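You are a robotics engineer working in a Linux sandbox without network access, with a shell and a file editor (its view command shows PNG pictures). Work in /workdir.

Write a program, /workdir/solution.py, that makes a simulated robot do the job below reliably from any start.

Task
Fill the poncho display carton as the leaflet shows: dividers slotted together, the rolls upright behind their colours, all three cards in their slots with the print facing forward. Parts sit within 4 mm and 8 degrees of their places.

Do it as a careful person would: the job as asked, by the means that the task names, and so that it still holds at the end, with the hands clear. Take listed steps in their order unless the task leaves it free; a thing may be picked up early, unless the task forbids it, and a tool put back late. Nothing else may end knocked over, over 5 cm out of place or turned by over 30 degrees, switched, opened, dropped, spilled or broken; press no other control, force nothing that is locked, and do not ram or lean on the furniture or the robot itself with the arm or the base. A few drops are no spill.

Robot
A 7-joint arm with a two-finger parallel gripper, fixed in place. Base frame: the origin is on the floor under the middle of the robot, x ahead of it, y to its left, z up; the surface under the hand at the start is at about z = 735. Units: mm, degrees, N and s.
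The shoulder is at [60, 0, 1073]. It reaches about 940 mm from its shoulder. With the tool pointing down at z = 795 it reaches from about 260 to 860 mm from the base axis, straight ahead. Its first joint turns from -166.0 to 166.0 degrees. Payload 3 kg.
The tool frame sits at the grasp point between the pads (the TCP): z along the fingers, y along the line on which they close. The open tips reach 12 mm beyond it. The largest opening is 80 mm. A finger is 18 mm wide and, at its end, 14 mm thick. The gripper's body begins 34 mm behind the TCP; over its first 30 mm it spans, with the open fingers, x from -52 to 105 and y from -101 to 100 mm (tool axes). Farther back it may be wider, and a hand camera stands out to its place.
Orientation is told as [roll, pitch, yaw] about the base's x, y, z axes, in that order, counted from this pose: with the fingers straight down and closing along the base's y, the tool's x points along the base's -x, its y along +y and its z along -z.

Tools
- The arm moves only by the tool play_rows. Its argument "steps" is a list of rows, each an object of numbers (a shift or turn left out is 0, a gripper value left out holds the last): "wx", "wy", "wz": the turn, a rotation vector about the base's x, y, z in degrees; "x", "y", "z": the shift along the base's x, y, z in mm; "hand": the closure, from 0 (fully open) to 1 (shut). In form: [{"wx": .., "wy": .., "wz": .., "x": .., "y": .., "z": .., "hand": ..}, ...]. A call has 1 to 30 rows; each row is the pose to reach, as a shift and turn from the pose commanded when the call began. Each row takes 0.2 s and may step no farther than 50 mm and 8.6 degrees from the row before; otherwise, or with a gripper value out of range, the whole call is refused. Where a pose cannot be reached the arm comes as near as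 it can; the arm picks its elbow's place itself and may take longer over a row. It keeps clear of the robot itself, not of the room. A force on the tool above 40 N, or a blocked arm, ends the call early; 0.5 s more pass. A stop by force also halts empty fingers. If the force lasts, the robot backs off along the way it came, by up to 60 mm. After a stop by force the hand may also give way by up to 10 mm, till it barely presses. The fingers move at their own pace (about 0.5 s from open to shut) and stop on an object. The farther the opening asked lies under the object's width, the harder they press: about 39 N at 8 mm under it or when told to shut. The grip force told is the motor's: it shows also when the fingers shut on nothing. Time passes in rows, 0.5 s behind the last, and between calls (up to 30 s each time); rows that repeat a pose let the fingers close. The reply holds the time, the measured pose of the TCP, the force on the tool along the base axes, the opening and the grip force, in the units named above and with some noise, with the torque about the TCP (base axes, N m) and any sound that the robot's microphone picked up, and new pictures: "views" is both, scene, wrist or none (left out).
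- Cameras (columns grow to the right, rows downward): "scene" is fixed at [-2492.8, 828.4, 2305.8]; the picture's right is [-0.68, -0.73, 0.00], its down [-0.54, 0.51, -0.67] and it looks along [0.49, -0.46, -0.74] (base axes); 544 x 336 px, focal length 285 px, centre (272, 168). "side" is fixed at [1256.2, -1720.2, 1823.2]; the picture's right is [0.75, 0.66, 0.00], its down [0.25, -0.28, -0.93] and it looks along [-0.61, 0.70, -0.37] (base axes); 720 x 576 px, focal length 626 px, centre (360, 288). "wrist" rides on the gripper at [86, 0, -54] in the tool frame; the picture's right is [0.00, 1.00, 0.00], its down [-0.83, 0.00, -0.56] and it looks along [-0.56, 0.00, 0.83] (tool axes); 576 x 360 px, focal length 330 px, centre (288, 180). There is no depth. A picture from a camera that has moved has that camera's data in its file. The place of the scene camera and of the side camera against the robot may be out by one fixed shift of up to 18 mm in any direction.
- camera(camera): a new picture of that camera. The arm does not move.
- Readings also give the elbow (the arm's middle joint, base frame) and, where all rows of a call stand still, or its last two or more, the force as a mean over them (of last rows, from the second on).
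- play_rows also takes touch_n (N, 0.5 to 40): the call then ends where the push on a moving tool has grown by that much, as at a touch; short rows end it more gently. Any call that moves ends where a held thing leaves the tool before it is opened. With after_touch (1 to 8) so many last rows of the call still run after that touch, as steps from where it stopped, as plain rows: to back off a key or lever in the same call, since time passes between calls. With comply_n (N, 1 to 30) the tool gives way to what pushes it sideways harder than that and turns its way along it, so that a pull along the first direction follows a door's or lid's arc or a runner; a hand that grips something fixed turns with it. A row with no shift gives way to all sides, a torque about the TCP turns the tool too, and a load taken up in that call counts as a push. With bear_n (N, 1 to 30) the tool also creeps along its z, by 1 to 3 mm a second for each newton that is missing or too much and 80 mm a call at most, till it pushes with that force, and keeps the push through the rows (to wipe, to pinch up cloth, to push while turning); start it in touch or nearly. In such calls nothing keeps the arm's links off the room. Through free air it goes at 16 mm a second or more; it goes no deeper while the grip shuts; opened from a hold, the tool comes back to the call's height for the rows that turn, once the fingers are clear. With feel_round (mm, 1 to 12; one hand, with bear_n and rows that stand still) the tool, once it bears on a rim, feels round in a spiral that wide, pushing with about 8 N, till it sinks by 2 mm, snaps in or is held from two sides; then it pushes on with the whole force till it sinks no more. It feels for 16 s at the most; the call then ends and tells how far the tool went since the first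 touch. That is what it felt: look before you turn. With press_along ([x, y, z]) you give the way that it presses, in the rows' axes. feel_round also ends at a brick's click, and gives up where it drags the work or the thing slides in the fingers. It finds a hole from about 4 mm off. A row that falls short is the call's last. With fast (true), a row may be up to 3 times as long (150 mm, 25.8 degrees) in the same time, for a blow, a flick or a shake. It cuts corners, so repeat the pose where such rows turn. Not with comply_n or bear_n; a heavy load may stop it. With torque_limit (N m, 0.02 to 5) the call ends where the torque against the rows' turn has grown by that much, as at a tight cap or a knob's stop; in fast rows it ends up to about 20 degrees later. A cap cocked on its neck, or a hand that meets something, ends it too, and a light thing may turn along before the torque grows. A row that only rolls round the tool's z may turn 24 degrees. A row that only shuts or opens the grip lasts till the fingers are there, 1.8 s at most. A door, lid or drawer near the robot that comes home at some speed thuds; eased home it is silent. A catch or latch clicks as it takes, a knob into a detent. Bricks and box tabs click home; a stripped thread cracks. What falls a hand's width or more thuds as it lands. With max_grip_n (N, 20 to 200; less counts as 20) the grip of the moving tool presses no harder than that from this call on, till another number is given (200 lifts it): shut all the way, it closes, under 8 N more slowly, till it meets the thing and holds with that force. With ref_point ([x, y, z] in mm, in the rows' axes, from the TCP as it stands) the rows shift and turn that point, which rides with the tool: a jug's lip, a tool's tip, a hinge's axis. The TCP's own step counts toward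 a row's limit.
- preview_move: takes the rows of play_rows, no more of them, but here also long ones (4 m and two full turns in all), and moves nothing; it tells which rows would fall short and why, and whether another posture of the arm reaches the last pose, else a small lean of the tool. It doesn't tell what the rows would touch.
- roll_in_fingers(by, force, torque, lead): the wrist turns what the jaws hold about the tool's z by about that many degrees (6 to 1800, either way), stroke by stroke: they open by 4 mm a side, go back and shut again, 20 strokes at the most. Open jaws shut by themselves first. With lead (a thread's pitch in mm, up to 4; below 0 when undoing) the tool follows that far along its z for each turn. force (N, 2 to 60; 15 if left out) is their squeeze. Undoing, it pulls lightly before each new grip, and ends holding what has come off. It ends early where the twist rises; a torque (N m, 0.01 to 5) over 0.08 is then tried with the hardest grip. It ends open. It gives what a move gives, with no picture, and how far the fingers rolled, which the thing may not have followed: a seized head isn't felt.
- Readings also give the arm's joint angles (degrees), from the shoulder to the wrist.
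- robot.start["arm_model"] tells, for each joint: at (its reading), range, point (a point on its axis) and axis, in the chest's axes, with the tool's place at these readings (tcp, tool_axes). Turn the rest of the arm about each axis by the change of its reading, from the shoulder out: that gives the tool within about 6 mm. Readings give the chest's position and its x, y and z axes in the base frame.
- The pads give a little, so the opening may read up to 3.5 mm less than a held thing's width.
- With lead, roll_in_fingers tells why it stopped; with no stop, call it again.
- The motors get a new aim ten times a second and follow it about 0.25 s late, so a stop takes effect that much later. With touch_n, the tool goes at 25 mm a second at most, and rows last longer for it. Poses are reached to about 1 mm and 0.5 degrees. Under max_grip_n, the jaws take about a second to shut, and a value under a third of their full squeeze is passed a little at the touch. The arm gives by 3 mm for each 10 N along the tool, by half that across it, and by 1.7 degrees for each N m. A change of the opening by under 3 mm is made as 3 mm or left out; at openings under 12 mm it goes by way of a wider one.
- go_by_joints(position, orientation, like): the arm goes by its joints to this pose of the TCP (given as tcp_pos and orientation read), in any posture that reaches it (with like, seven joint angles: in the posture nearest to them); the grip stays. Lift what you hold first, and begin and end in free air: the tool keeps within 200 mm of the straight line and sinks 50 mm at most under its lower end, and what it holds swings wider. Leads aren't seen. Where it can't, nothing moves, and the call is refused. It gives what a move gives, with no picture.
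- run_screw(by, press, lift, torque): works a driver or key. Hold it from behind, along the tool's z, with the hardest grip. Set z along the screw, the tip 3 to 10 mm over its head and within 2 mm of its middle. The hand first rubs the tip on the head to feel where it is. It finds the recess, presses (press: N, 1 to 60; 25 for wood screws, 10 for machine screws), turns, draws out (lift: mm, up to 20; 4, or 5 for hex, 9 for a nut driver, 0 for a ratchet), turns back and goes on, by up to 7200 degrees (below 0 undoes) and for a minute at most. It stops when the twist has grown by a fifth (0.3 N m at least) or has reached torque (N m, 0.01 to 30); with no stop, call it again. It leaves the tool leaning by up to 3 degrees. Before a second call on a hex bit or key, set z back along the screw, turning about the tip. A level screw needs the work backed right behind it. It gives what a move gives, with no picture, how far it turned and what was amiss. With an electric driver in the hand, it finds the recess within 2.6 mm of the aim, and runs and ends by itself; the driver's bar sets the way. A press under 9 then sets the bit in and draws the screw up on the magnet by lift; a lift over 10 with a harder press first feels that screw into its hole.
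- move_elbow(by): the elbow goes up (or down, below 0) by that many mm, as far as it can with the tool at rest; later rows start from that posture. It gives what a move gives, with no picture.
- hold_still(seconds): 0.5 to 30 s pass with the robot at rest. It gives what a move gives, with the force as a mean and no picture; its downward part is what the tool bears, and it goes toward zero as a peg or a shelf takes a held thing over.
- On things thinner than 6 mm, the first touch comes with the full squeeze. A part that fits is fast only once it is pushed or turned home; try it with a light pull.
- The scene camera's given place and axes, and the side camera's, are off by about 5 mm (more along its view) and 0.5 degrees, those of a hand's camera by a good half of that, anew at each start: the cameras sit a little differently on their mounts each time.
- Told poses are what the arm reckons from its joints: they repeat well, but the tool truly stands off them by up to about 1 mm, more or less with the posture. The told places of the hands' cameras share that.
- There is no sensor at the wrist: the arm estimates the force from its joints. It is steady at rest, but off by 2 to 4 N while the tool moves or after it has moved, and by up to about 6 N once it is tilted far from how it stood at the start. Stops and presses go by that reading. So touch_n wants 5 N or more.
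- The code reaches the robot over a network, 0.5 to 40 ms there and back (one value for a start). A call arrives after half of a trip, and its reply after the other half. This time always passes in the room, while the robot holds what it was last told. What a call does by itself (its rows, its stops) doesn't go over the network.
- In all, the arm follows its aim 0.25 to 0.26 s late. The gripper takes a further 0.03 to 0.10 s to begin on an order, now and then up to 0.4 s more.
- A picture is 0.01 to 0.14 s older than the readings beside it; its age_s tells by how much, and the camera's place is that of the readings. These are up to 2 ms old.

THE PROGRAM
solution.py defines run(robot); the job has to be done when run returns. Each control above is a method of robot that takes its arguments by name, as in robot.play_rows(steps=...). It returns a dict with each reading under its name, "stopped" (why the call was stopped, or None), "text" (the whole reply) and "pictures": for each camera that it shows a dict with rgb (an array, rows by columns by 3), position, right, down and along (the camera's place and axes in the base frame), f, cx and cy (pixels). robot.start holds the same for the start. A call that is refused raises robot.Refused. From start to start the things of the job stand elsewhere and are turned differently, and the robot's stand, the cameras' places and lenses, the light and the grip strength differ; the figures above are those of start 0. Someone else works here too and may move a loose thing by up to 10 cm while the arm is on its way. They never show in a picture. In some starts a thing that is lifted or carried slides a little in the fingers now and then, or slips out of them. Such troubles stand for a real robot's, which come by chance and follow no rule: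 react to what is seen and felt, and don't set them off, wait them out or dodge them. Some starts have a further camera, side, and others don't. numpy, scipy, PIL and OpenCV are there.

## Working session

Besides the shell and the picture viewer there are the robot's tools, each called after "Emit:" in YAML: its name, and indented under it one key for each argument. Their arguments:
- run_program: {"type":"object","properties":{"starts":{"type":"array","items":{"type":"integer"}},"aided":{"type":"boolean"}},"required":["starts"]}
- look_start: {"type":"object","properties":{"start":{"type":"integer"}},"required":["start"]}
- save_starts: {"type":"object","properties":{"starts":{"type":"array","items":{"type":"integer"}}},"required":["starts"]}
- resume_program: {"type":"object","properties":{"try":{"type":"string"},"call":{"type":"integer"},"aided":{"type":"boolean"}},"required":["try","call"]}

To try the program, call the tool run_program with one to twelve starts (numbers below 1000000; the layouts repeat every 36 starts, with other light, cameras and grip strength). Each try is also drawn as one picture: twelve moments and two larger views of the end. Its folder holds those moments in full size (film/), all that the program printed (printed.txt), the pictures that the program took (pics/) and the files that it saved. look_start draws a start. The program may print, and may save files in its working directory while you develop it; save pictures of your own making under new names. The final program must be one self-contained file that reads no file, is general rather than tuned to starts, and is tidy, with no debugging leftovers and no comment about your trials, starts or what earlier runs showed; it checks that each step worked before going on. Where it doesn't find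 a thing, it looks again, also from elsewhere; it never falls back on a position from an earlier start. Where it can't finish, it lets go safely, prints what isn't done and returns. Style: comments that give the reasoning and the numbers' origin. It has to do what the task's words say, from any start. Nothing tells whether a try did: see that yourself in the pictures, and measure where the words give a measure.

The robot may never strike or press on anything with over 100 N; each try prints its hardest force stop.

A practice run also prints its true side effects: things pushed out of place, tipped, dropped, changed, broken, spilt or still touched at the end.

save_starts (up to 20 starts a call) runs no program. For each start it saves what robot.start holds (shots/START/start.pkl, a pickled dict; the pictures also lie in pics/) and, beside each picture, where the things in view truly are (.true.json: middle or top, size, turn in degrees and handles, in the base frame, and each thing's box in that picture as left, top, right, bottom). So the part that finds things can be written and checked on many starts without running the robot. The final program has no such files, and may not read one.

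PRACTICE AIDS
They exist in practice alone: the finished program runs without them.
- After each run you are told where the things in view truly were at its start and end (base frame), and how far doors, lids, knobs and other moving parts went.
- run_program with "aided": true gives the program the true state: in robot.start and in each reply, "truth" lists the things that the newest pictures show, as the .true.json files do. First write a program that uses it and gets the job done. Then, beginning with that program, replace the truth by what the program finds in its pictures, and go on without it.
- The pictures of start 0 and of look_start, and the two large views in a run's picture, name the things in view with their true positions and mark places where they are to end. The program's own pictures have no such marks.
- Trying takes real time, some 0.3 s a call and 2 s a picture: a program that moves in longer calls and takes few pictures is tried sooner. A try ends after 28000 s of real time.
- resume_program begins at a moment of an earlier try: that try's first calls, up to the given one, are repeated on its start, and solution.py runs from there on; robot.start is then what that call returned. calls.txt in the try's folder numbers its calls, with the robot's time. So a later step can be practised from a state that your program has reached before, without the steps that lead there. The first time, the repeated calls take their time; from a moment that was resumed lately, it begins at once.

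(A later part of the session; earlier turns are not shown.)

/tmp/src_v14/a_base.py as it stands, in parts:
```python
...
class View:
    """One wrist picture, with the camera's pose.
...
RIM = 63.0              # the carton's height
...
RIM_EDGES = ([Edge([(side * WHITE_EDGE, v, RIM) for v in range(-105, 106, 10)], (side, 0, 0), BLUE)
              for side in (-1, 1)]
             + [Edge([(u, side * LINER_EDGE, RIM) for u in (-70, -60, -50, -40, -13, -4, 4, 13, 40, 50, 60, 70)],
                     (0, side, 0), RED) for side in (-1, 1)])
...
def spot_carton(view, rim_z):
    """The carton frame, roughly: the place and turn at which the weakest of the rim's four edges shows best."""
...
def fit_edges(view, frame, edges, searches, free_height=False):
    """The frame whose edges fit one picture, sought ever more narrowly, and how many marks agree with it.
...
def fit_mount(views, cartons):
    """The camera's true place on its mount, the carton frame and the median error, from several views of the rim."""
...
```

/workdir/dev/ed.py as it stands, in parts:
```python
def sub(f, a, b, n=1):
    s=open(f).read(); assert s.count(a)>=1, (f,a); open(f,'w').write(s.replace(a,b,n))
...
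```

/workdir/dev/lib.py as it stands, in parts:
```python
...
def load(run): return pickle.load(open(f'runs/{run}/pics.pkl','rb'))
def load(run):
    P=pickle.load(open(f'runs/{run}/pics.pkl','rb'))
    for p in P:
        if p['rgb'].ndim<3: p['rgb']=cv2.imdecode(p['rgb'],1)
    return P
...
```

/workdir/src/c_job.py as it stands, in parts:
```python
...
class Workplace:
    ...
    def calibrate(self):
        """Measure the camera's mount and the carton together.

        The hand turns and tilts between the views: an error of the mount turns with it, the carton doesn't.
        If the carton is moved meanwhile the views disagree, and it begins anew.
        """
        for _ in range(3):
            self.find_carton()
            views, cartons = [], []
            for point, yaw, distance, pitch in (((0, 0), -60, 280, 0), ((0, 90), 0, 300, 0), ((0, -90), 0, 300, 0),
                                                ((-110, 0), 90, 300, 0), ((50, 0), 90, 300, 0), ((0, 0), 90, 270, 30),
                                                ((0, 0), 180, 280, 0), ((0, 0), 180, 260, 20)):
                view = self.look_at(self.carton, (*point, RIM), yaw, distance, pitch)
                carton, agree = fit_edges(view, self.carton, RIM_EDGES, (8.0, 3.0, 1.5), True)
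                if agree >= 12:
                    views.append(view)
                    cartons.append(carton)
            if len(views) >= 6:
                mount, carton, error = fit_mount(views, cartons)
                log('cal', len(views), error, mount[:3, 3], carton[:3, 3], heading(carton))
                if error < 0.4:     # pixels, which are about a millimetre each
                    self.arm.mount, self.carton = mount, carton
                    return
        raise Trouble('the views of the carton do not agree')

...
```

```bash
cd /workdir; sed -n 1,330p src/d_mend.py
```

```text
# ---------------------------------------------------------------- finding and pushing what has fallen

def pushing_hands():
    """Poses of the shut hand that push along x with a fingertip's lowest edge at the origin; each with its ease.

    The hand may lean aside or ahead to keep its body off the carton. Its tips are 18 by 28 mm together.
    """
    for aside, ahead, yaw in product((0, -10, 10, -20, 20, -35, 35), (0, 15, 30), (0, 90, 180, 270)):
        front, flank = (14, 9) if yaw % 180 else (9, 14)
        yield (1 - (abs(aside) + ahead) / 200,
               pose(rx=aside, ry=ahead) @ pose(-front, np.sign(aside) * flank, 12, rz=yaw) @ DOWN)


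class Rescue(Workplace):
    """What the rescues of sheets and of rolls have in common."""

    def __init__(self, robot):
        super().__init__(robot)
        self.rng = np.random.default_rng(0)
        self.tried = []     # tool poses from which a fallen part has been tackled; they aren't used twice

    def views_round(self, place):
        """Pictures of a place on the mat's plan from all sides that the arm reaches."""
        self.arm.set_jaws(80)
        views, target = [], apply(self.mat, (*place, 20))
        for yaw, pitch in ((-80, 0), (0, 0), (0, 30), (90, 0), (180, 0)):
            tools = [self.at_travel_height(looking_at(target, heading(self.mat) + yaw + turn, 380, pitch))
                     for turn in (0, -20, 20, -40, 40)]
            tool = next(filter(reachable, tools), None)
            if tool is not None:
                self.go(tool)
                views.append(self.arm.look())
        return views or [self.arm.look()]

    def search(self, score, way, size, gaps, earlier=None):
        """The best guess at a thing that lies near a way (two points on the mat's plan), and its score."""
        def at_rest(guesses, gap):
            # A thing lies flat, or has its lowest edge on the ground, the stands or the carton.
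            seen = inverse(self.mat) @ guesses
            u, v, z = (seen[:, :3, 3] - (seen[:, :3, 1:3] * np.sign(seen[:, 2:3, 1:3])) @ size / 2).T
            borne = ((np.abs(seen[:, 2, 0]) > 0.9) | ((z < RAIL + 4 + gap) & (u > TABLE_FRONT))
                     | ((np.abs(u) < 100) & (np.abs(v) < 125)))
            # Off the mat there is nothing to hold it up, and the leaflet bounds the place behind.
            u, v, z = seen[:, :3, 3].T
            propped = (z < 30 + gap) | ((u > -175) & (np.abs(v) < 385))
            return score(guesses, gap) * (borne & propped & (TABLE_FRONT < u) & (u < 175))

        # So many guesses that some come within the widest gap of the truth; a fiftieth lie round an earlier one.
        places = np.linspace(*way, 250000) + self.rng.normal(0, 60, (250000, 2))
        guesses = self.mat @ scatter(self.rng, places, *size)
        if earlier is not None:
            guesses[::50] = vary(self.rng, np.tile(earlier, (5000, 1, 1)), np.linspace(0, 15, 5000))
        guess, clarity = climb(self.rng, at_rest, guesses, gaps)
        log('FOUND', *(inverse(self.mat) @ guess)[:3, [3, 1, 0]].T, clarity)
        return guess, clarity

    def plan_push(self, slides, surface, clutter):
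        """The tool's poses before and after the best of some slides, and the thing's foot frame after it.

        A slide is what it gains, the fingertip's frames before and after, and the thing's new foot frame.
        The fingertip goes up to 7 mm lower where it can, so that it doesn't ride over a thin edge.
        """
        options = [(gain * ease, start @ hand, end @ hand, after) for (gain, start, end, after), (ease, hand)
                   in product(slides, pushing_hands())]
        for gain, start, end, after in sorted(options, key=first, reverse=True):
            path = start, end, between(start, end, 0.5)
            lowest = None
            for up in np.arange(0.0, -7.1, -0.5):
                if not all(self.room(raised(tool, up), 0, clutter) > 0.3 for tool in path):
                    break
                lowest = up
            if (lowest is not None and room_for(raised(start, lowest), 0, surface) > 3 and self.approachable(start)
                    and unlike(raised(start, lowest), self.tried, 8)):
                log('PUSH', gain, lowest, *(inverse(self.mat) @ start)[:3, [3, 2, 1]].T, (end - start)[:3, 3] @ self.mat[:3, :3], self.on_plan(after), after[:3, 1] @ self.mat[:3, :3])
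                return raised(start, lowest), raised(end, lowest), after
        return None

    def push(self, slides, surface, clutter):
        """Push a lying thing; gives the foot frame where it is then expected, or None if there is no way.

        The fingertip first feels for the ground and stays 1 mm over it, or it would drag the loose board along.
        """
        arm, plan = self.arm, self.plan_push(slides, surface, clutter)
        if plan is None:
            return None
        start, end, after = plan
        self.tried.append(start)
        arm.set_jaws(0, 20)
        self.go(raised(start, 25))
        self.move(raised(start, 6), step=8, touch_n=10)
        touched = not arm.move(raised(start, -3), step=1.5, touch_n=6)
        up = max((arm.tool - start)[2, 3] + 1.0, -1.0) if touched else 0.0
        log('PUSHING', touched, (arm.tool - start)[2, 3])
        self.move(raised(start, up))
        if not arm.move(raised(end, up), step=4, touch_n=7):
            arm.move(raised(arm.aim, 1.5), raised(end, up + 1.5), step=4, touch_n=6)
        log('PUSHED', (arm.tool - end)[:3, 3] @ self.mat[:3, :3])
        self.move(pose(*(-4 * unit((end - start)[:3, 3]))) @ arm.aim, raised(arm.aim, 40), step=12)
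        return after


# ---------------------------------------------------------------- bringing a fallen sheet back
# A sheet may only be gripped by its faces. One that lies flat is pushed until an edge stands out over the board's
# front or over a rail, and is scooped up there. It goes into a stand in whatever way that grip allows, and is
# turned by further grips from stand to stand until it is upright with its print to the front.

LANE = 180.0    # the v at which there is most room to push: between the carton and the stands
# Wedge angles and openings for scooping, from the gentlest on; the opening keeps the upper finger off the sheet.
SCOOPS = ((0, 16), (0, 26), (15, 16), (15, 26), (15, 50), (15, 80), (30, 26), (30, 50), (30, 80),
          (45, 30), (45, 42), (45, 54), (55, 36), (55, 56))


def sides_of(sheet):
    """A frame in the middle of each edge, with z pointing outward, and the edge's length."""
    shoulder = TAB_HEIGHT * (sheet.tab < sheet.length)
    return [(pose(z=sheet.height), sheet.length), (pose(rx=180), sheet.tab),
            *((pose(0, way * sheet.length / 2, (sheet.height + shoulder) / 2, rx=-90 * way), sheet.height - shoulder)
              for way in (-1, 1))]


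def heights_over(sheet, foot, points):
    """How high the points within a lying sheet's outline stand over its underside."""
    x, y, z = apply(inverse(foot), points).T
    inside = (np.abs(y) < sheet.length / 2 - 3) & (np.abs(z - sheet.height / 2) < sheet.height / 2 - 3)
    return x[inside] * np.sign(foot[2, 0]) + THICKNESS / 2


def bite(sheet, grip):
    """The share of a pad's face that lies on the sheet."""
    _, y, z = apply(grip @ pose(rz=90), patch(9, -8, 12, pitch=2)).T
    return np.mean((np.abs(y) < np.where(z > TAB_HEIGHT, sheet.length, sheet.tab) / 2) & (z > 0) & (z < sheet.height))


def ways_to_stand(sheet):
    """The foot frames with which a sheet can stand in a stand, each with the regrips that it leaves to do."""
    for quarters, turn in product((0, 1, -1, 2), (0, 180)):
        foot = (pose(z=(sheet.length if quarters % 2 else sheet.height) / 2, rx=90 * quarters, rz=turn)
                @ pose(z=-sheet.height / 2))
        yield max(abs(quarters), turn > 0 and is_card(sheet)), foot


def regrips_left(sheet, foot):
    """How many regrips a sheet needs, given its foot frame against a stand; 3 if it isn't square in that stand."""
    for regrips, standing in ways_to_stand(sheet):
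        due, seen = (apply(frame, (0, 0, sheet.height / 2)) for frame in (standing, foot))
        if np.all(np.abs(seen - due) < (4 + due[2] / 12, 24, 5)) and np.all((foot * standing).sum(0)[:3] > 0.96):
            return regrips
    return 3


def in_stand(sheet, foot):
    """Whether a sheet is between a stand's rails, however it is turned in its plane; on them it would topple."""
    x, y, z = apply(foot, face_of(sheet)).T
    return abs(foot[0, 0]) > 0.98 and z.min() < RAIL + 4 and abs(x[z.argmin()]) < 4 and abs(y[z.argmin()]) < 60


def upright(sheet, foot):
    """The foot frame, swung and shifted until the sheet stands on the level z = 0 in the plane x = 0."""
    turned = pose(0, foot[1, 3], rx=np.degrees(np.arctan2(-foot[1, 2], foot[2, 2]))) @ pose(rz=180 * (foot[0, 0] < 0))
    return raised(turned, -apply(turned, face_of(sheet))[:, 2].min())


def scoop(foot, grip, face, wedge, opening):
    """The stages that lead to a grip on a sheet whose underside is hard to get at.

    The hand comes in steeper than the sheet by the wedge angle. The lower finger passes under the near
    edge and swings it up about the far one until the sheet lies along the fingers. The jaws close as fast
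    as the edge rises and pinch it while it is still askew, before it can slide off the finger.
    Each stage is the tool's pose, the opening there, and whether the jaws are to pinch. They do so from 12 mm
    on, as small changes of a narrower opening go by way of a wider one.
    """
    seen = apply(inverse(grip), face)
    near, far = seen[np.abs(seen[:, 0]) < 11, 2].min(), seen[:, 2].max()
    up = np.sign((foot @ grip)[2, 1])
    for part in np.linspace(0, 1, 7):
        swung, askew = wedge * part, wedge * (1 - part)
        pinched = THICKNESS + (12 - near) * np.tan(np.radians(askew))
        width = min(opening - 2 * (far - near) * np.sin(np.radians(swung)), opening * (1 - part))
        width = max(width, pinched) if part else opening
        aside = up * (width - (THICKNESS if part else 12)) / 2 * (wedge > 0)
        yield (foot @ grip @ pose(z=far, rx=up * swung) @ pose(z=near - far, rx=up * askew) @ pose(0, aside, -near),
               width, width <= max(pinched, 12))


class SheetRescue(Rescue, SheetWork):
    """Brings a sheet that has fallen back into a stand."""

    def sheet_judge(self, sheet, views, near=None):
        """The score for guesses at a sheet; with `near`, only for those within 50 mm of that frame."""
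        # A tint is stronger in full light than it was in the stand, and the header's back is white.
        tints = [self.tints[sheet.name] * k for k in (1, 1.2)] + [self.tints['ONE SIZE card']] * (sheet is CARDS[0])
        corners = np.array([(0, -0.5, 0), (0, 0.5, 0), (0, 0.5, 1), (0, -0.5, 1)])
        panels = np.array([apply(foot, corners * (0, length, height)) for foot, length, height in self.panels(sheet)])
        leaflet = apply(self.mat, np.vstack([LEAFLET, LEAFLET + (-25, 15, 0)]))     # with a margin
        score = sheet_score(views, sheet, tints, panels, leaflet)
        if near is None:
            return score
        return lambda guesses, gap: score(guesses, gap) * (np.linalg.norm((guesses - near)[:, :3, 3], axis=1) < 50)

    def spot_sheet(self, sheet, expected):
        """Look for a sheet where it is expected, then all along its way to the carton, then farther off.

        Gives the pictures and the guess. A sheet scores about 0.5 when it stands and 0.7 when it lies; the wider
        the search, the higher a chance pattern may score, most of all in the dividers' brown.
        """
        search = partial(self.search, size=(sheet.length, sheet.height), gaps=(10, 7, 5, 4, 3, 2.2, 1.6, 1.2))
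        ways = [(sheet.stand[:2, 3], (-40, 0)), ((-100, 275), (60, 275)), ((-40, 0), (-40, 0)),
                ((-40, 350), (-40, -350))]
        views, guess = [], None
        if expected is not None:
            guess = expected @ pose(z=sheet.height / 2)
            ways.insert(0, (self.on_plan(guess),) * 2)
            views = self.views_round(self.on_plan(guess))
            guess, clarity = search(self.sheet_judge(sheet, views, guess), ways[0], earlier=guess)
            if clarity > (0.35 if is_card(sheet) else 0.46):
                return views, guess
        for way in ways:
            # A guess that is doubtful, or off the middle of the pictures, is looked at again.
            place = np.mean(way, 0)
            for _ in range(2):
                views = views[-10:] + self.views_round(place)
                guess, clarity = search(self.sheet_judge(sheet, views), way, earlier=guess)
                place, looked_at = self.on_plan(guess), place
                if clarity > 0.6 and np.linalg.norm(place - looked_at) < 70:
                    break
            if clarity > (0.52 if is_card(sheet) else 0.56):
                return views, guess
        raise Stuck(f'the {sheet.name} was not found')

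    def find_fallen_sheet(self, sheet, expected):
        """A sheet's foot frame. The pictures are a few millimetres off in depth, so what bears it corrects them."""
        views, guess = self.spot_sheet(sheet, expected)
        stand, to_middle = self.mat @ spare_stand(sheet), pose(z=sheet.height / 2)
        foot = inverse(stand) @ guess @ inverse(to_middle)
        if in_stand(sheet, foot):       # the rails hide its foot, so it is seen too high
            return right_way_round(views, sheet, stand @ upright(sheet, foot) @ to_middle)
        foot = right_way_round(views, sheet, guess)
        ground = apply(self.mat @ pose((BOARD_FRONT + BOARD_BACK) / 2),
                       shift_grid((BOARD_BACK - BOARD_FRONT) / 2, BOARD_SIDE, 10).reshape(-1, 3))
        sunk = max(min(heights_over(sheet, foot, points).max(initial=0.0), most)
                   for points, most in ((ground, 5), (self.clutter(sheet), 2)))
        return raised(foot, sunk * (abs(foot[2, 0]) > 0.8))

    def rescue_grips(self, sheet, foot, clutter, least_bite):
        """The grips on a sheet's rim that get it nearer to standing right: cost, grip and way to stand.

        A full bite counts most, then the regrips left, then a square grip near the middle with the hand upright.
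        """
        face, stand = face_of(sheet), self.mat @ spare_stand(sheet)
        ways = [way for way in ways_to_stand(sheet) if way[0] < regrips_left(sheet, inverse(stand) @ foot)]
        for (side, length), depth in product(sides_of(sheet), (12, 5, -2)):
            for along, angle, turn in product(np.linspace(8 - length / 2, length / 2 - 8, int(length) // 16 + 1),
                                              range(-60, 61, 15), (90, -90)):
                grip = side @ pose(0, along, -depth, rx=angle) @ pose(rz=turn) @ DOWN
                if (foot @ grip)[2, 2] > 0.4 or bite(sheet, grip) < least_bite or room_for(grip, 20, face) < 5:
                    continue
                for regrips, standing in ways:
                    tool = stand @ standing @ grip
                    if tool[2, 2] < -0.2 and self.room(tool, 14, clutter) > 3 and self.approachable(tool):
                        awkward = 20 * tool[2, 2] + abs(grip[1, 3]) / 10 + abs(angle) / 4
                        yield 40 * regrips + awkward - 120 * bite(sheet, grip), grip, standing
                        break

    def plan_rescue(self, sheet, foot, least_bite):
        """The stages that pick a fallen sheet up, the grip, and how it goes into its stand."""
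        face, clutter = face_of(sheet), self.clutter(sheet)
        held_fast = in_stand(sheet, inverse(self.mat @ spare_stand(sheet)) @ foot)      # so it can't be swung
        options = [(cost + wedge + opening / 5, wedge, opening, grip, standing)
                   for cost, grip, standing in self.rescue_grips(sheet, foot, clutter, least_bite)
                   for wedge, opening in SCOOPS if not (wedge and held_fast)]
        for cost, wedge, opening, grip, standing in sorted(options, key=first):
            entry = next(scoop(foot, grip, face, wedge, opening))[0]
            if (unlike(entry, self.tried, 8)
                    and all(self.room(tool, opening, clutter) > 2 for tool in (entry, entry @ pose(z=-30)))
                    and room_for(entry, opening, apply(foot, face)) > 3):
                stages = list(scoop(foot, grip, face, wedge, opening))
                if (all(self.room(tool, width, clutter) > 1 for tool, width, _ in stages)
                        and self.approachable(entry @ pose(z=-40)) and self.approachable(stages[-1][0])):
                    log('RESCUE', cost, wedge, opening, grip[:3, 3], 100 * bite(sheet, grip), grip[:3, 2], standing[:3, 2], entry[:3, 2] @ self.mat[:3, :3])
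                    return stages, grip, standing
        return None

    def pick_up(self, stages):
        """Go through the stages of a scoop; True if the sheet is then held."""
        arm = self.arm
        entry, opening, _ = stages[0]
        self.tried.append(entry)
        arm.set_jaws(opening)
        self.go(within_reach(raised(entry @ pose(z=-40), 30)))
        if arm.move(entry @ pose(z=-40), touch_n=10):
            arm.move(entry, step=4, touch_n=8)
        log('ENTRY', difference(entry, arm.tool)[0])
        if (np.linalg.norm((arm.tool - entry)[:3, 3]) < 4
                and all(arm.move(tool, opening=0 if pinch else width, max_grip_n=20, touch_n=20)
                        for tool, width, pinch in stages[1:])
                and arm.grasp(THICKNESS, 40)):
            self.tried = []
            return True
        log('SCOOP MISSED')
        arm.set_jaws(max(arm.opening + 6, 16))
        self.move(arm.aim @ pose(z=-30), step=8)
        return False

    def carry_to_stand(self, sheet, foot, least_bite):
        """Gives the foot frame where the sheet is then expected: `foot` after a miss, None if there is no grip."""
        plan = self.plan_rescue(sheet, foot, least_bite)
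        if plan is None:
            return None
        stages, grip, standing = plan
        if not self.pick_up(stages):
            return foot
        # However the sheet hangs, it is to pass 10 mm over the top of a seated header card.
        face = apply(inverse(grip), face_of(sheet))
        hang = max(np.max(-face @ dipped(tool)[2, :3]) for tool in (self.arm.aim, standing @ grip))
        self.travel = max(TRAVEL, 165 + hang)
        self.put_back = partial(self.put_in_stand, sheet, standing @ grip)
        self.move(raised(self.arm.aim, 40), step=8)
        self.put_back()
        return self.mat @ spare_stand(sheet) @ standing

    def slides(self, sheet, foot, limit, distances):
        """The ways in which a fingertip can slide a lying sheet, with its middle staying behind the limit in u.

        It is worth most to bring one corner far to the front while the middle stays back, near the lane.
        """
        face, clutter = apply(foot, face_of(sheet)), self.clutter(sheet)
        upstanding = clutter[clutter[:, 2] > self.mat[2, 3] + 2]
        spread = 0.4 * np.hypot(sheet.length, sheet.height)     # the radius at which its friction acts
```

```bash
cd /workdir; sed -n 331,620p src/d_mend.py; cat src/z_dev.py; cat /tmp/c.py; cat dev/ed.py
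```

```text
        def clashes(frame):
            return np.sum(np.abs(heights_over(sheet, frame, upstanding) - 10) < 6)

        def worth(motion):
            u, v, _ = apply(inverse(self.mat) @ motion, face).T
            return u.mean(), u.mean() / 2 - u.min() - 0.1 * abs(v.mean() - LANE)

        for direction, part, distance in product(range(0, 360, 15), (0, -0.4, 0.4, -0.8, 0.8), distances):
            along = pose(*face.mean(0), rz=heading(self.mat) + direction)
            seen = apply(inverse(along), face)
            aside = np.abs(seen[:, 1] - part * np.abs(seen[:, 1]).max())
            if aside.min() > 3:
                continue
            # The fingertip meets the edge at x, y; it would glance off one that slants too much across its width.
            x, y, z = min(seen[aside <= 3], key=first)
            slant = x - seen[aside < 16, 0].min()
            turn = np.degrees(-y * distance / (spread ** 2 + x ** 2 + y ** 2))
            motion = along @ pose(x + distance, y, rz=turn) @ pose(-x, -y) @ inverse(along)
            u, gain = np.subtract(worth(motion), (0, worth(np.eye(4))[1]))
            if slant < 13 and gain > 2 and u - 0.15 * distance > limit and clashes(motion @ foot) <= clashes(foot):
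                yield (gain * (1 - slant / 40), along @ pose(x - slant - 5, y, z),
                       along @ pose(x - slant / 2 + distance, y, z), motion @ foot)

    def push_sheet(self, sheet, foot, limit, distances):
        return self.push(self.slides(sheet, foot, limit, distances), apply(foot, face_of(sheet)), self.clutter(sheet))

    def restand(self, sheet):
        """Look, take one step and look again until the sheet stands right in a stand; gives that stand."""
        expected, misses = None, 0
        for _ in range(30):
            self.travel = TRAVEL + 30       # the sheet may lie on top of something
            self.check_carton(0)
            with suppress(Trouble):         # or hide the mat's edge
                self.find_mat(self.mat)
            foot = self.find_fallen_sheet(sheet, expected)
            for stand in (sheet.stand, spare_stand(sheet)):
                if regrips_left(sheet, inverse(self.mat @ stand) @ foot) == 0:
                    return stand
            # A safe push keeps the sheet's middle on what bears it; a bold one lets it tip onto the next step down.
            u, _, z = apply(inverse(self.mat) @ foot, (0, 0, sheet.height / 2))
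            firm, scant = (partial(self.carry_to_stand, sheet, foot, least_bite) for least_bite in (0.8, 0.4))
            safe = partial(self.push_sheet, sheet, foot, FRONT_RAIL + 5 if z > 5 else BOARD_FRONT + 6, (50, 25, 12))
            bold = partial(self.push_sheet, sheet, foot, max(u - 24, TABLE_FRONT + 10), (25, 12))
            if misses > 1:
                remedies = safe, bold, firm, scant
            elif z < RAIL + 4:
                remedies = firm, safe, scant, bold
            else:
                remedies = firm, scant, safe, bold
            for remedy in remedies:
                expected = remedy()
                if expected is not None:
                    misses = misses + 1 if expected is foot else 0
                    break
            else:
                raise Stuck(f'the {sheet.name} lies where the fingers can neither get under it nor push it')
        raise Stuck(f'the {sheet.name} could not be brought back into a stand')


# ---------------------------------------------------------------- standing a fallen roll up

class RollRescue(Rescue, RollWork):
    """Accounts for all rolls, and stands those that have fallen on the mat again."""

    def find_fallen_roll(self, colour, views):
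        """The foot frame of a missing roll, sought between the rolls' place and the carton, then farther off.

        `views` keeps the pictures by place, for the next missing roll. The score is a product of four shares,
        so 0.2 means that two thirds of each agree.
        """
        for way, places in ((((-40, -400), (-40, 120)), [(-40, -280), (-40, -40)]),
                            (((-40, -480), (-40, 400)), [(-40, 200), (-80, -420)])):
            guess = None
            for _ in range(2):
                for place in places if guess is None else [tuple(self.on_plan(guess))]:
                    views[place] = views.get(place) or self.views_round(place)
                score = roll_score(sum(views.values(), []), self.tints[colour], self.roll_outlines())
                guess, clarity = self.search(score, way, (ROLL_HEIGHT, 2 * ROLL_RADIUS), (9, 7, 5, 4, 3, 2.2), guess)
            if clarity > 0.2:
                return guess @ pose(rx=-90) @ pose(z=-ROLL_HEIGHT / 2)
        return None

    def take_stock(self):
        """Find out which rolls are in their cells, which stand on the mat and which have fallen, the highest first."""
        in_cells, views = self.rolls_in_carton(), {}
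        self.done += [name for name, roll in in_cells.items() if roll.colour in name and name not in self.done]
        self.survey_rolls()
        strays = [roll for name, roll in in_cells.items() if roll.colour not in name]
        self.fallen = [pose(*roll.place) for roll in strays]
        missing = (Counter(cell.colour for cell in self.empty_cells())
                   - Counter(roll.colour for roll in self.rolls + strays))
        for colour in missing.elements():
            foot = self.find_fallen_roll(colour, views) if colour in self.tints else None
            if foot is not None:
                self.fallen.append(foot)
        self.fallen.sort(key=lambda foot: -apply(foot, (0, 0, ROLL_HEIGHT / 2))[2])

    def plan_raising(self, foot, clutter):
        """The tool's pose for taking a fallen roll, its opening, the grip and how to put the roll down.

        The hand leans against the roll's axis, so that it comes from above both now and when the roll stands.
        A roll that can't be stood up at once is first laid down near the robot.
        """
        ways = ([(lean, False) for lean in (0, 20, 35, 45, 55, 65, 75, 90)]
                + [(lean, True) for lean in (90, 70, 110, 50, 130, 145)])
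        for (lean, lying), opening, height, way in product(ways, (62, 54), (ROLL_GRIP, 62, 48, 85, 30, 14), (-1, 1)):
            grip = pose(z=height, ry=way * lean) @ DOWN
            rest = pose(z=ROLL_RADIUS, ry=-90 * way) @ pose(z=-ROLL_HEIGHT / 2) if lying else np.eye(4)
            tools = [tool for tool in foot @ pose(rz=np.arange(0, 360, 10)) @ grip
                     if abs(tool[2, 1]) < 0.4 and tool[2, 2] < -0.5 and self.approachable(tool)]
            rooms = [self.room(tool, opening, clutter) for tool in tools]
            options = [(min(room, 10) - 10 * abs(tool[2, 1]), tool) for room, tool in zip(rooms, tools) if room > 2]
            if (options and room_for(grip, 50, ROLL_OUTLINE) > 1
                    and apply(rest, hand_corners(grip, 60))[:, 2].min() > 7):
                with suppress(Trouble):
                    self.free_spot(apply(rest, ROLL_OUTLINE), rest @ grip, 60, clutter)
                    tool = max(options, key=first)[1]
                    log('RAISE', lean, height, lying, opening, tool[:3, 2] @ self.mat[:3, :3])
                    return tool, opening, grip, rest
        return None

    def raise_roll(self, foot):
        """Pick a fallen roll up and put it on the mat; False if it is hemmed in."""
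        arm, plan = self.arm, self.plan_raising(foot, self.clutter(foot))
        if plan is None:
            return False
        tool, opening, grip, rest = plan
        arm.set_jaws(opening)
        self.go(raised(tool, 60))
        arm.move(tool, step=6, touch_n=8)
        log('REACHED', difference(tool, arm.tool)[0])
        if not arm.grasp(2 * ROLL_RADIUS, 25):
            raise Trouble('the fingers missed a fallen roll')
        self.fallen, self.false_caps = [other for other in self.fallen if other is not foot], []
        self.travel, self.put_back = TRAVEL + 30, partial(self.set_roll_down, grip, rest)
        self.move(raised(arm.aim, 60), step=15)
        self.put_back()
        return True

    def nudges(self, foot):
        """The slides, lengthwise or across, that bring a lying roll to where it can be taken; short ones gain most."""
        clutter, outline = self.clutter(foot), apply(foot, ROLL_OUTLINE)
        in_the_way = cKDTree(clutter[clutter[:, 2] > outline[:, 2].min() + 5])
        middle = apply(foot, (0, 0, ROLL_HEIGHT / 2))
        for turn, distance in product((0, 90, 180, 270), range(25, 250, 25)):
            along = pose(*middle, rz=heading(foot @ pose(ry=-90)) + turn)
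            shift = distance * along[:3, 0]
            u, v, _ = apply(inverse(self.mat), middle + shift)
            free = [in_the_way.query(outline + part * shift)[0].min() for part in (0, 0.25, 0.5, 0.75, 1)]
            if (abs(foot[2, 2]) < 0.3 and min(free[1:]) > min(free[0] - 1, 6) and u > BOARD_FRONT + 30
                    and abs(v) < BOARD_SIDE - 60 and self.plan_raising(pose(*shift) @ foot, clutter)):
                # The fingertip pushes level with the axis, or higher up where there is less room.
                for back, up in ((23, 0), (17, 20)) if turn % 180 else ((50, 0), (50, 10)):
                    yield (100 + min(free[-1], 30) - distance / 4, along @ pose(-back - 5, 0, up),
                           along @ pose(distance - back, 0, up), pose(*shift) @ foot)

    def nudge_roll(self, foot):
        return self.push(self.nudges(foot), apply(foot, ROLL_OUTLINE), self.clutter(foot)) is not None

    def ready_cells(self):
        """The empty cells that no fallen roll comes near and for which a roll stands on the mat."""
        def covered(cell):
            offsets = [apply(foot, ROLL_OUTLINE) - apply(self.carton, cell.place) for foot in self.fallen]
            return any(np.linalg.norm(offset[:, :2], axis=1).min() < ROLL_RADIUS + 9 for offset in offsets)

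        return [cell for cell in self.empty_cells()
                if not covered(cell) and any(roll.colour == cell.colour for roll in self.rolls)]

    def tidy_rolls(self):
        """Stand the fallen rolls up. One that is hemmed in waits until the others are out of its way."""
        for _ in range(10):
            self.travel = TRAVEL + 30
            self.take_stock()
            if any(map(self.raise_roll, self.fallen)):
                continue
            if self.ready_cells() or not any(map(self.nudge_roll, self.fallen)):
                return


# ---------------------------------------------------------------- the whole job

class Job(SheetRescue, RollRescue):
    """Takes the leaflet's steps in their order, and mends what goes wrong on the way."""

    def __init__(self, robot):
        super().__init__(robot)
        self.mishaps = 0

    def empty_hand(self):
        """Put back what is still held, or else set it down where it is, and draw the open hand away."""
        arm = self.arm
        for _ in range(3):
            with suppress(Trouble):
                if arm.held_width:
                    self.put_back()
        with suppress(Trouble):
            if arm.held_width:
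                arm.move(raised(arm.aim, -400), touch_n=8)
        arm.set_jaws(np.clip(arm.opening + 10, 22, 80))
        arm.move(within_reach(arm.aim @ pose(z=-40)), step=12, touch_n=15)
        self.travel = TRAVEL

    def recover(self, trouble):
        """Make ready for another attempt, unless that is of no use; the count only guards against endless ones."""
        log('TROUBLE', trouble)
        self.mishaps += 1
        if isinstance(trouble, Stuck) or self.mishaps > 16:
            raise trouble
        self.empty_hand()

    def fit_sheets(self, sheets):
        for sheet in sheets:
            in_doubt = False
            while sheet.name not in self.done:
                try:
                    stand = self.restand(sheet) if in_doubt else sheet.stand
                    foot = self.see_sheet(sheet, self.mat @ stand)
                    if foot is None:
                        raise Trouble(f'the {sheet.name} is not in its stand')
                    self.fit_sheet(sheet, foot)
                    self.done.append(sheet.name)
                except Trouble as trouble:
                    self.recover(trouble)
                    # A sheet that slipped out may have dropped back into its stand, so that is looked at first.
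                    in_doubt = in_doubt or not isinstance(trouble, Lost)

    def check_cells(self):
        """Count a cell as filled only if a roll of its colour is seen standing in it."""
        seen = self.rolls_in_carton()
        wrong = [cell.name for cell in CELLS if cell.name not in seen or seen[cell.name].colour != cell.colour]
        self.done = [name for name in self.done if name not in wrong]

    def fit_rolls(self):
        in_doubt = False
        while self.empty_cells():
            try:
                if in_doubt or not self.ready_cells():
                    self.tidy_rolls()
                    in_doubt = False
                    if self.empty_cells() and not self.ready_cells():
                        raise Stuck('a roll has fallen where it cannot be found or taken')
                else:
                    cell = self.ready_cells()[0]
                    self.fit_roll(cell)
                    self.done.append(cell.name)
                    if not self.empty_cells():
                        self.check_cells()
                        if self.empty_cells():
                            raise Trouble('a roll does not stand in its cell')
            except Trouble as trouble:
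                self.recover(trouble)
                in_doubt = True

    def check_cards(self):
        """Count a card as fitted only if it is seen in its slot.

        The slot hides the header's tab, and the white leaflet behind it leaves its outline less contrast.
        """
        for card in CARDS:
            if self.see_sheet(card._replace(tab=card.length), self.carton @ card.seat, 4, 0.18) is None:
                self.done.remove(card.name)
                raise Trouble(f'the {card.name} is not seen in its slot')

    def do(self):
        self.calibrate()
        self.learn_tints(self.find_mat(self.carton))    # the carton stands in the middle of the mat at first
        self.survey_rolls()
        self.fit_sheets(DIVIDERS)
        self.fit_rolls()
        self.fit_sheets(CARDS)
        self.check_cards()      # which leaves the open hand well over the carton


def run(robot):
    job = Job(robot)
    try:
        job.do()
    except (Trouble, robot.Refused) as trouble:
        print(f'Stopped: {trouble}.')
        with suppress(Trouble, robot.Refused):
            job.empty_hand()
            if job.carton is not None:
                job.move(job.at_travel_height(job.arm.aim), touch_n=15)
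    undone = [part.name for part in DIVIDERS + CELLS + CARDS if part.name not in job.done]
    print(f'Not done: {", ".join(undone)}.' if undone else 'The carton is filled.')


# ======== development wrapper ========
import pickle, sys, traceback
np.set_printoptions(precision=2, suppress=True, linewidth=200)
_LOG, _PICS, _N = [], [], [0]
def _fmt(a): return f'{a:.2f}' if isinstance(a, (float, np.floating)) else str(a)
def log(*a): _LOG.append('## ' + ' '.join(map(_fmt, a)))
class _Spy:
    def __init__(s, robot): s._r = robot; s.start = robot.start; s.Refused = robot.Refused
    def __getattr__(s, name):
        f = getattr(s._r, name)
        def call(**kw):
            r = f(**kw); _N[0] += 1
            who = '/'.join(fr.name for fr in traceback.extract_stack()[:-1] if fr.name not in ('run', 'do', '<module>', 'move') and fr.filename == __file__)[-60:]
            job = _JOB[0]; p = np.array(r.get('tcp_pos', [0, 0, 0]))
            if job is not None and job.carton is not None: p = apply(inverse(job.carton), p)
            k = {a: b for a, b in kw.items() if a not in ('steps', 'position', 'orientation', 'like', 'views')}
            line = f"{_N[0]} t={r.get('time_s')} {who} {k or ''} p={p} F={r.get('contact_force')} w={r.get('gripper_width')} g={r.get('grip_force')} q3={r.get('joint angles', [0]*7)[2]}"
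            if r.get('stopped'): line += ' STOP: ' + (r['stopped'][:17] + ' touch' if 'as much as was asked' in r['stopped'] else r['stopped'][:200])
            for l in r.get('text', '').split('\n'):
                if 'sound' in l.lower() or 'heard' in l.lower(): line += ' | ' + l
            if r.get('pictures', {}).get('wrist') is not None:
                q = r['pictures']['wrist']; line += f' PIC {len(_PICS)}'
                _PICS.append(dict(q, rgb=np.asarray(q['rgb'], np.uint8), name=who.replace('/look', '').split('/')[-1], who=who, call=_N[0], tool=pose(*r['tcp_pos'], *r['orientation']) @ DOWN,
                                  width=r['gripper_width'], mount=job.arm.mount, bench=job.carton, truth=r.get('truth')))
            _LOG.append(line)
            return r
        return call
_JOB = [None]
_init = Job.__init__
def _init2(self, robot): _init(self, robot); _JOB[0] = self
Job.__init__ = _init2
_run = run
def run(robot):
    try: _run(_Spy(robot))
    except Exception: log(traceback.format_exc()); print(traceback.format_exc()[-120:])
    finally:
        open('log.txt', 'w').write('\n'.join(_LOG) + '\n')
        for p in _PICS: p['rgb'] = cv2.imencode('.png', p['rgb'])[1]
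        pickle.dump(_PICS, open('pics.pkl', 'wb'))
import sys; sys.path.insert(0,'dev')
from lib import *
exec(open('src/a_base.py').read())
P=load('034_start160'); V=lambda p:View(p,p['tool'],np.eye(4))
for k in (0,9):
  for p in P[k+1:k+9]:
    v=V(p); c,a=fit_edges(v,p['bench'],RIM_EDGES,(8.,3.,1.5),True); d=inverse(p['bench'])@c
    c2,a2=fit_edges(v,spot_carton(v,809),RIM_EDGES,(5.,2.),True); d2=inverse(p['bench'])@c2
    print(a,d[:3,3].round(1),round(heading(d),1),'| spot',a2,d2[:3,3].round(1),round(heading(d2),1))
  print(P[k+1]['bench'][:3,3])
def sub(f, a, b, n=1):
    s=open(f).read(); assert s.count(a)>=1, (f,a); open(f,'w').write(s.replace(a,b,n))
def between(f, a, b, new):
    s=open(f).read(); i=s.index(a); j=s.index(b,i+1) if b else len(s); open(f,'w').write(s[:i]+new+s[j:])
A,B,B2,C,D='src/a_base.py','src/b_find.py','src/b2_fallen.py','src/c_job.py','src/d_mend.py'
```

```bash
cd /workdir; cat > /tmp/e.py <<'E'
exec(open('dev/ed.py').read())
sub(C,"""                carton, agree = fit_edges(view, self.carton, RIM_EDGES, (8.0, 3.0, 1.5), True)
""","""                # The mount's error shifts the carton by up to 15 mm from view to view, so each finds it afresh.
                carton, agree = fit_edges(view, spot_carton(view, self.carton[2, 3] + RIM), RIM_EDGES,
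                                          (5.0, 3.0, 1.5), True)
""")
E
python3 /tmp/e.py; ls runs | tail -30; cat dev/lib.py
cat > /tmp/c2.py <<'E'
import sys,time,glob; sys.path.insert(0,'dev')
from lib import *
exec(open('src/a_base.py').read())
V=lambda p:View(p,p['tool'],np.eye(4))
for r in sys.argv[1:]:
  P=load(r); 
  cal=[i for i,p in enumerate(P) if 'calibrate' in p['who'] and 'find_carton' not in p['who']][:8]
  views=[];cs=[];ag=[];t=time.time()
  for i in cal:
    p=P[i]; v=V(p); c,a=fit_edges(v,spot_carton(v,p['bench'][2,3]+RIM),RIM_EDGES,(5.,3.,1.5),True); ag.append(a)
    if a>=12: views.append(v); cs.append(c)
  m,c,e=fit_mount(views,cs)
  print(r,ag,round(e,2),m[:3,3].round(1),Rotation.from_matrix(m[:3,:3]).as_rotvec(degrees=True).round(2),c[:3,3].round(1), (m-P[cal[-1]+1]['mount'])[:3,3].round(2), round(time.time()-t,1))
E
python3 /tmp/c2.py $(ls runs | grep -E '^03[34]_start')
```

```text
031_start138
031_start139
031_start140
031_start141
031_start142
031_start143
031_start144
031_start145
032_start146
032_start147
032_start148
032_start149
032_start150
032_start151
032_start152
032_start153
033_start154
033_start155
033_start156
033_start157
033_start158
033_start159
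034_start160
034_start161
034_start162
034_start163
034_start164
034_start165
034_start166
034_start167
import sys,pickle,json,time,glob; sys.path.insert(0,'src'); sys.path.insert(0,'dev')
import numpy as np,cv2
from mont import mont
np.set_printoptions(precision=2,suppress=True,linewidth=170)
def load(run): return pickle.load(open(f'runs/{run}/pics.pkl','rb'))
def load(run):
    P=pickle.load(open(f'runs/{run}/pics.pkl','rb'))
    for p in P:
        if p['rgb'].ndim<3: p['rgb']=cv2.imdecode(p['rgb'],1)
    return P
def mat_of(run):
    import re
    for l in open(f'runs/{run}/log.txt'):
        if l.startswith('## MAT'): return np.array(eval(l[7:])).reshape(4,4)
033_start154 [24, 24, 24, 24, 24, 24, 24, 24] 0.22 [ 1.2 -1.9  1. ] [ 0.12 -0.02  0.11] [505.6 506.1 746.4] [ 0.06  0.02 -0.01] 11.7
033_start155 [23, 24, 24, 24, 24, 24, 24, 24] 0.18 [ 2.2  0.5 -2. ] [0.09 0.02 0.3 ] [470.8 469.4 746.5] [-0.    0.05 -0.02] 10.8
033_start156 [23, 24, 24, 24, 24, 24, 23, 24] 0.17 [-0.3 -0.4  4.5] [-0.28 -0.17 -0.29] [293.  506.2 747.2] [-0.01 -0.01  0.02] 17.0
033_start157 [24, 24, 24, 24, 24, 24, 24, 24] 0.25 [-1.  -0.3 -4.5] [ 0.13 -0.1   0.08] [398.4 540.2 747.3] [-0.03  0.   -0.03] 14.5
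033_start158 [23, 24, 24, 24, 24, 24, 24, 24] 0.19 [-1.8  1.4 -1.7] [ 0.2  -0.03  0.01] [469.5 399.3 747. ] [-0.01  0.02 -0.02] 13.5
033_start159 [23, 24, 24, 24, 24, 24, 24, 24] 0.19 [-0.8 -0.2 -1.6] [ 0.31  0.17 -0.11] [363.7 435.9 747.4] [ 0.  0. -0.] 11.0
034_start160 [22, 24, 23, 21, 24, 24, 24, 24] 0.2 [4.3 2.8 2.5] [-0.33  0.38  0.13] [540.5 469.2 746.9] [4.29 2.81 2.53] 12.5
034_start161 [24, 24, 24, 24, 24, 24, 24, 24] 0.16 [ 0.6  2.  -1.4] [ 0.24 -0.21 -0.08] [328.8 469.9 746.3] [-0.01  0.   -0.  ] 15.0
034_start162 [23, 24, 24, 24, 24, 24, 24, 24] 0.16 [-0.4  1.  -3.4] [-0.1  -0.    0.13] [434.8 363.9 747. ] [-0.01 -0.01  0.  ] 16.5
034_start163 [24, 24, 24, 24, 24, 24, 24, 24] 0.25 [-0.6  0.5 -4. ] [-0.03 -0.15  0.02] [470.3 540.2 746.5] [ 0.02 -0.03 -0.  ] 18.2
034_start164 [22, 24, 24, 24, 24, 24, 24, 24] 0.16 [ 3.5  1.  -2.8] [-0.08  0.21 -0.17] [363.8 505.6 746.7] [-0.09 -0.27 -0.15] 17.5
034_start165 [23, 24, 24, 24, 24, 24, 24, 24] 0.19 [1.6 1.2 0.5] [-0.12  0.17 -0.08] [364.4 434.7 746.8] [-0.02  0.01 -0.01] 17.4
034_start166 [23, 24, 24, 24, 24, 24, 24, 24] 0.17 [ 1.6  0.3 -1.6] [ 0.07  0.   -0.02] [399.8 540.8 746.9] [0.03 0.   0.01] 13.1
034_start167 [23, 24, 24, 24, 24, 24, 24, 24] 0.17 [-0.6  1.6  1.6] [ 0.04 -0.02  0.45] [293.5 505.2 745.9] [ 0.01 -0.    0.01] 11.1
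```

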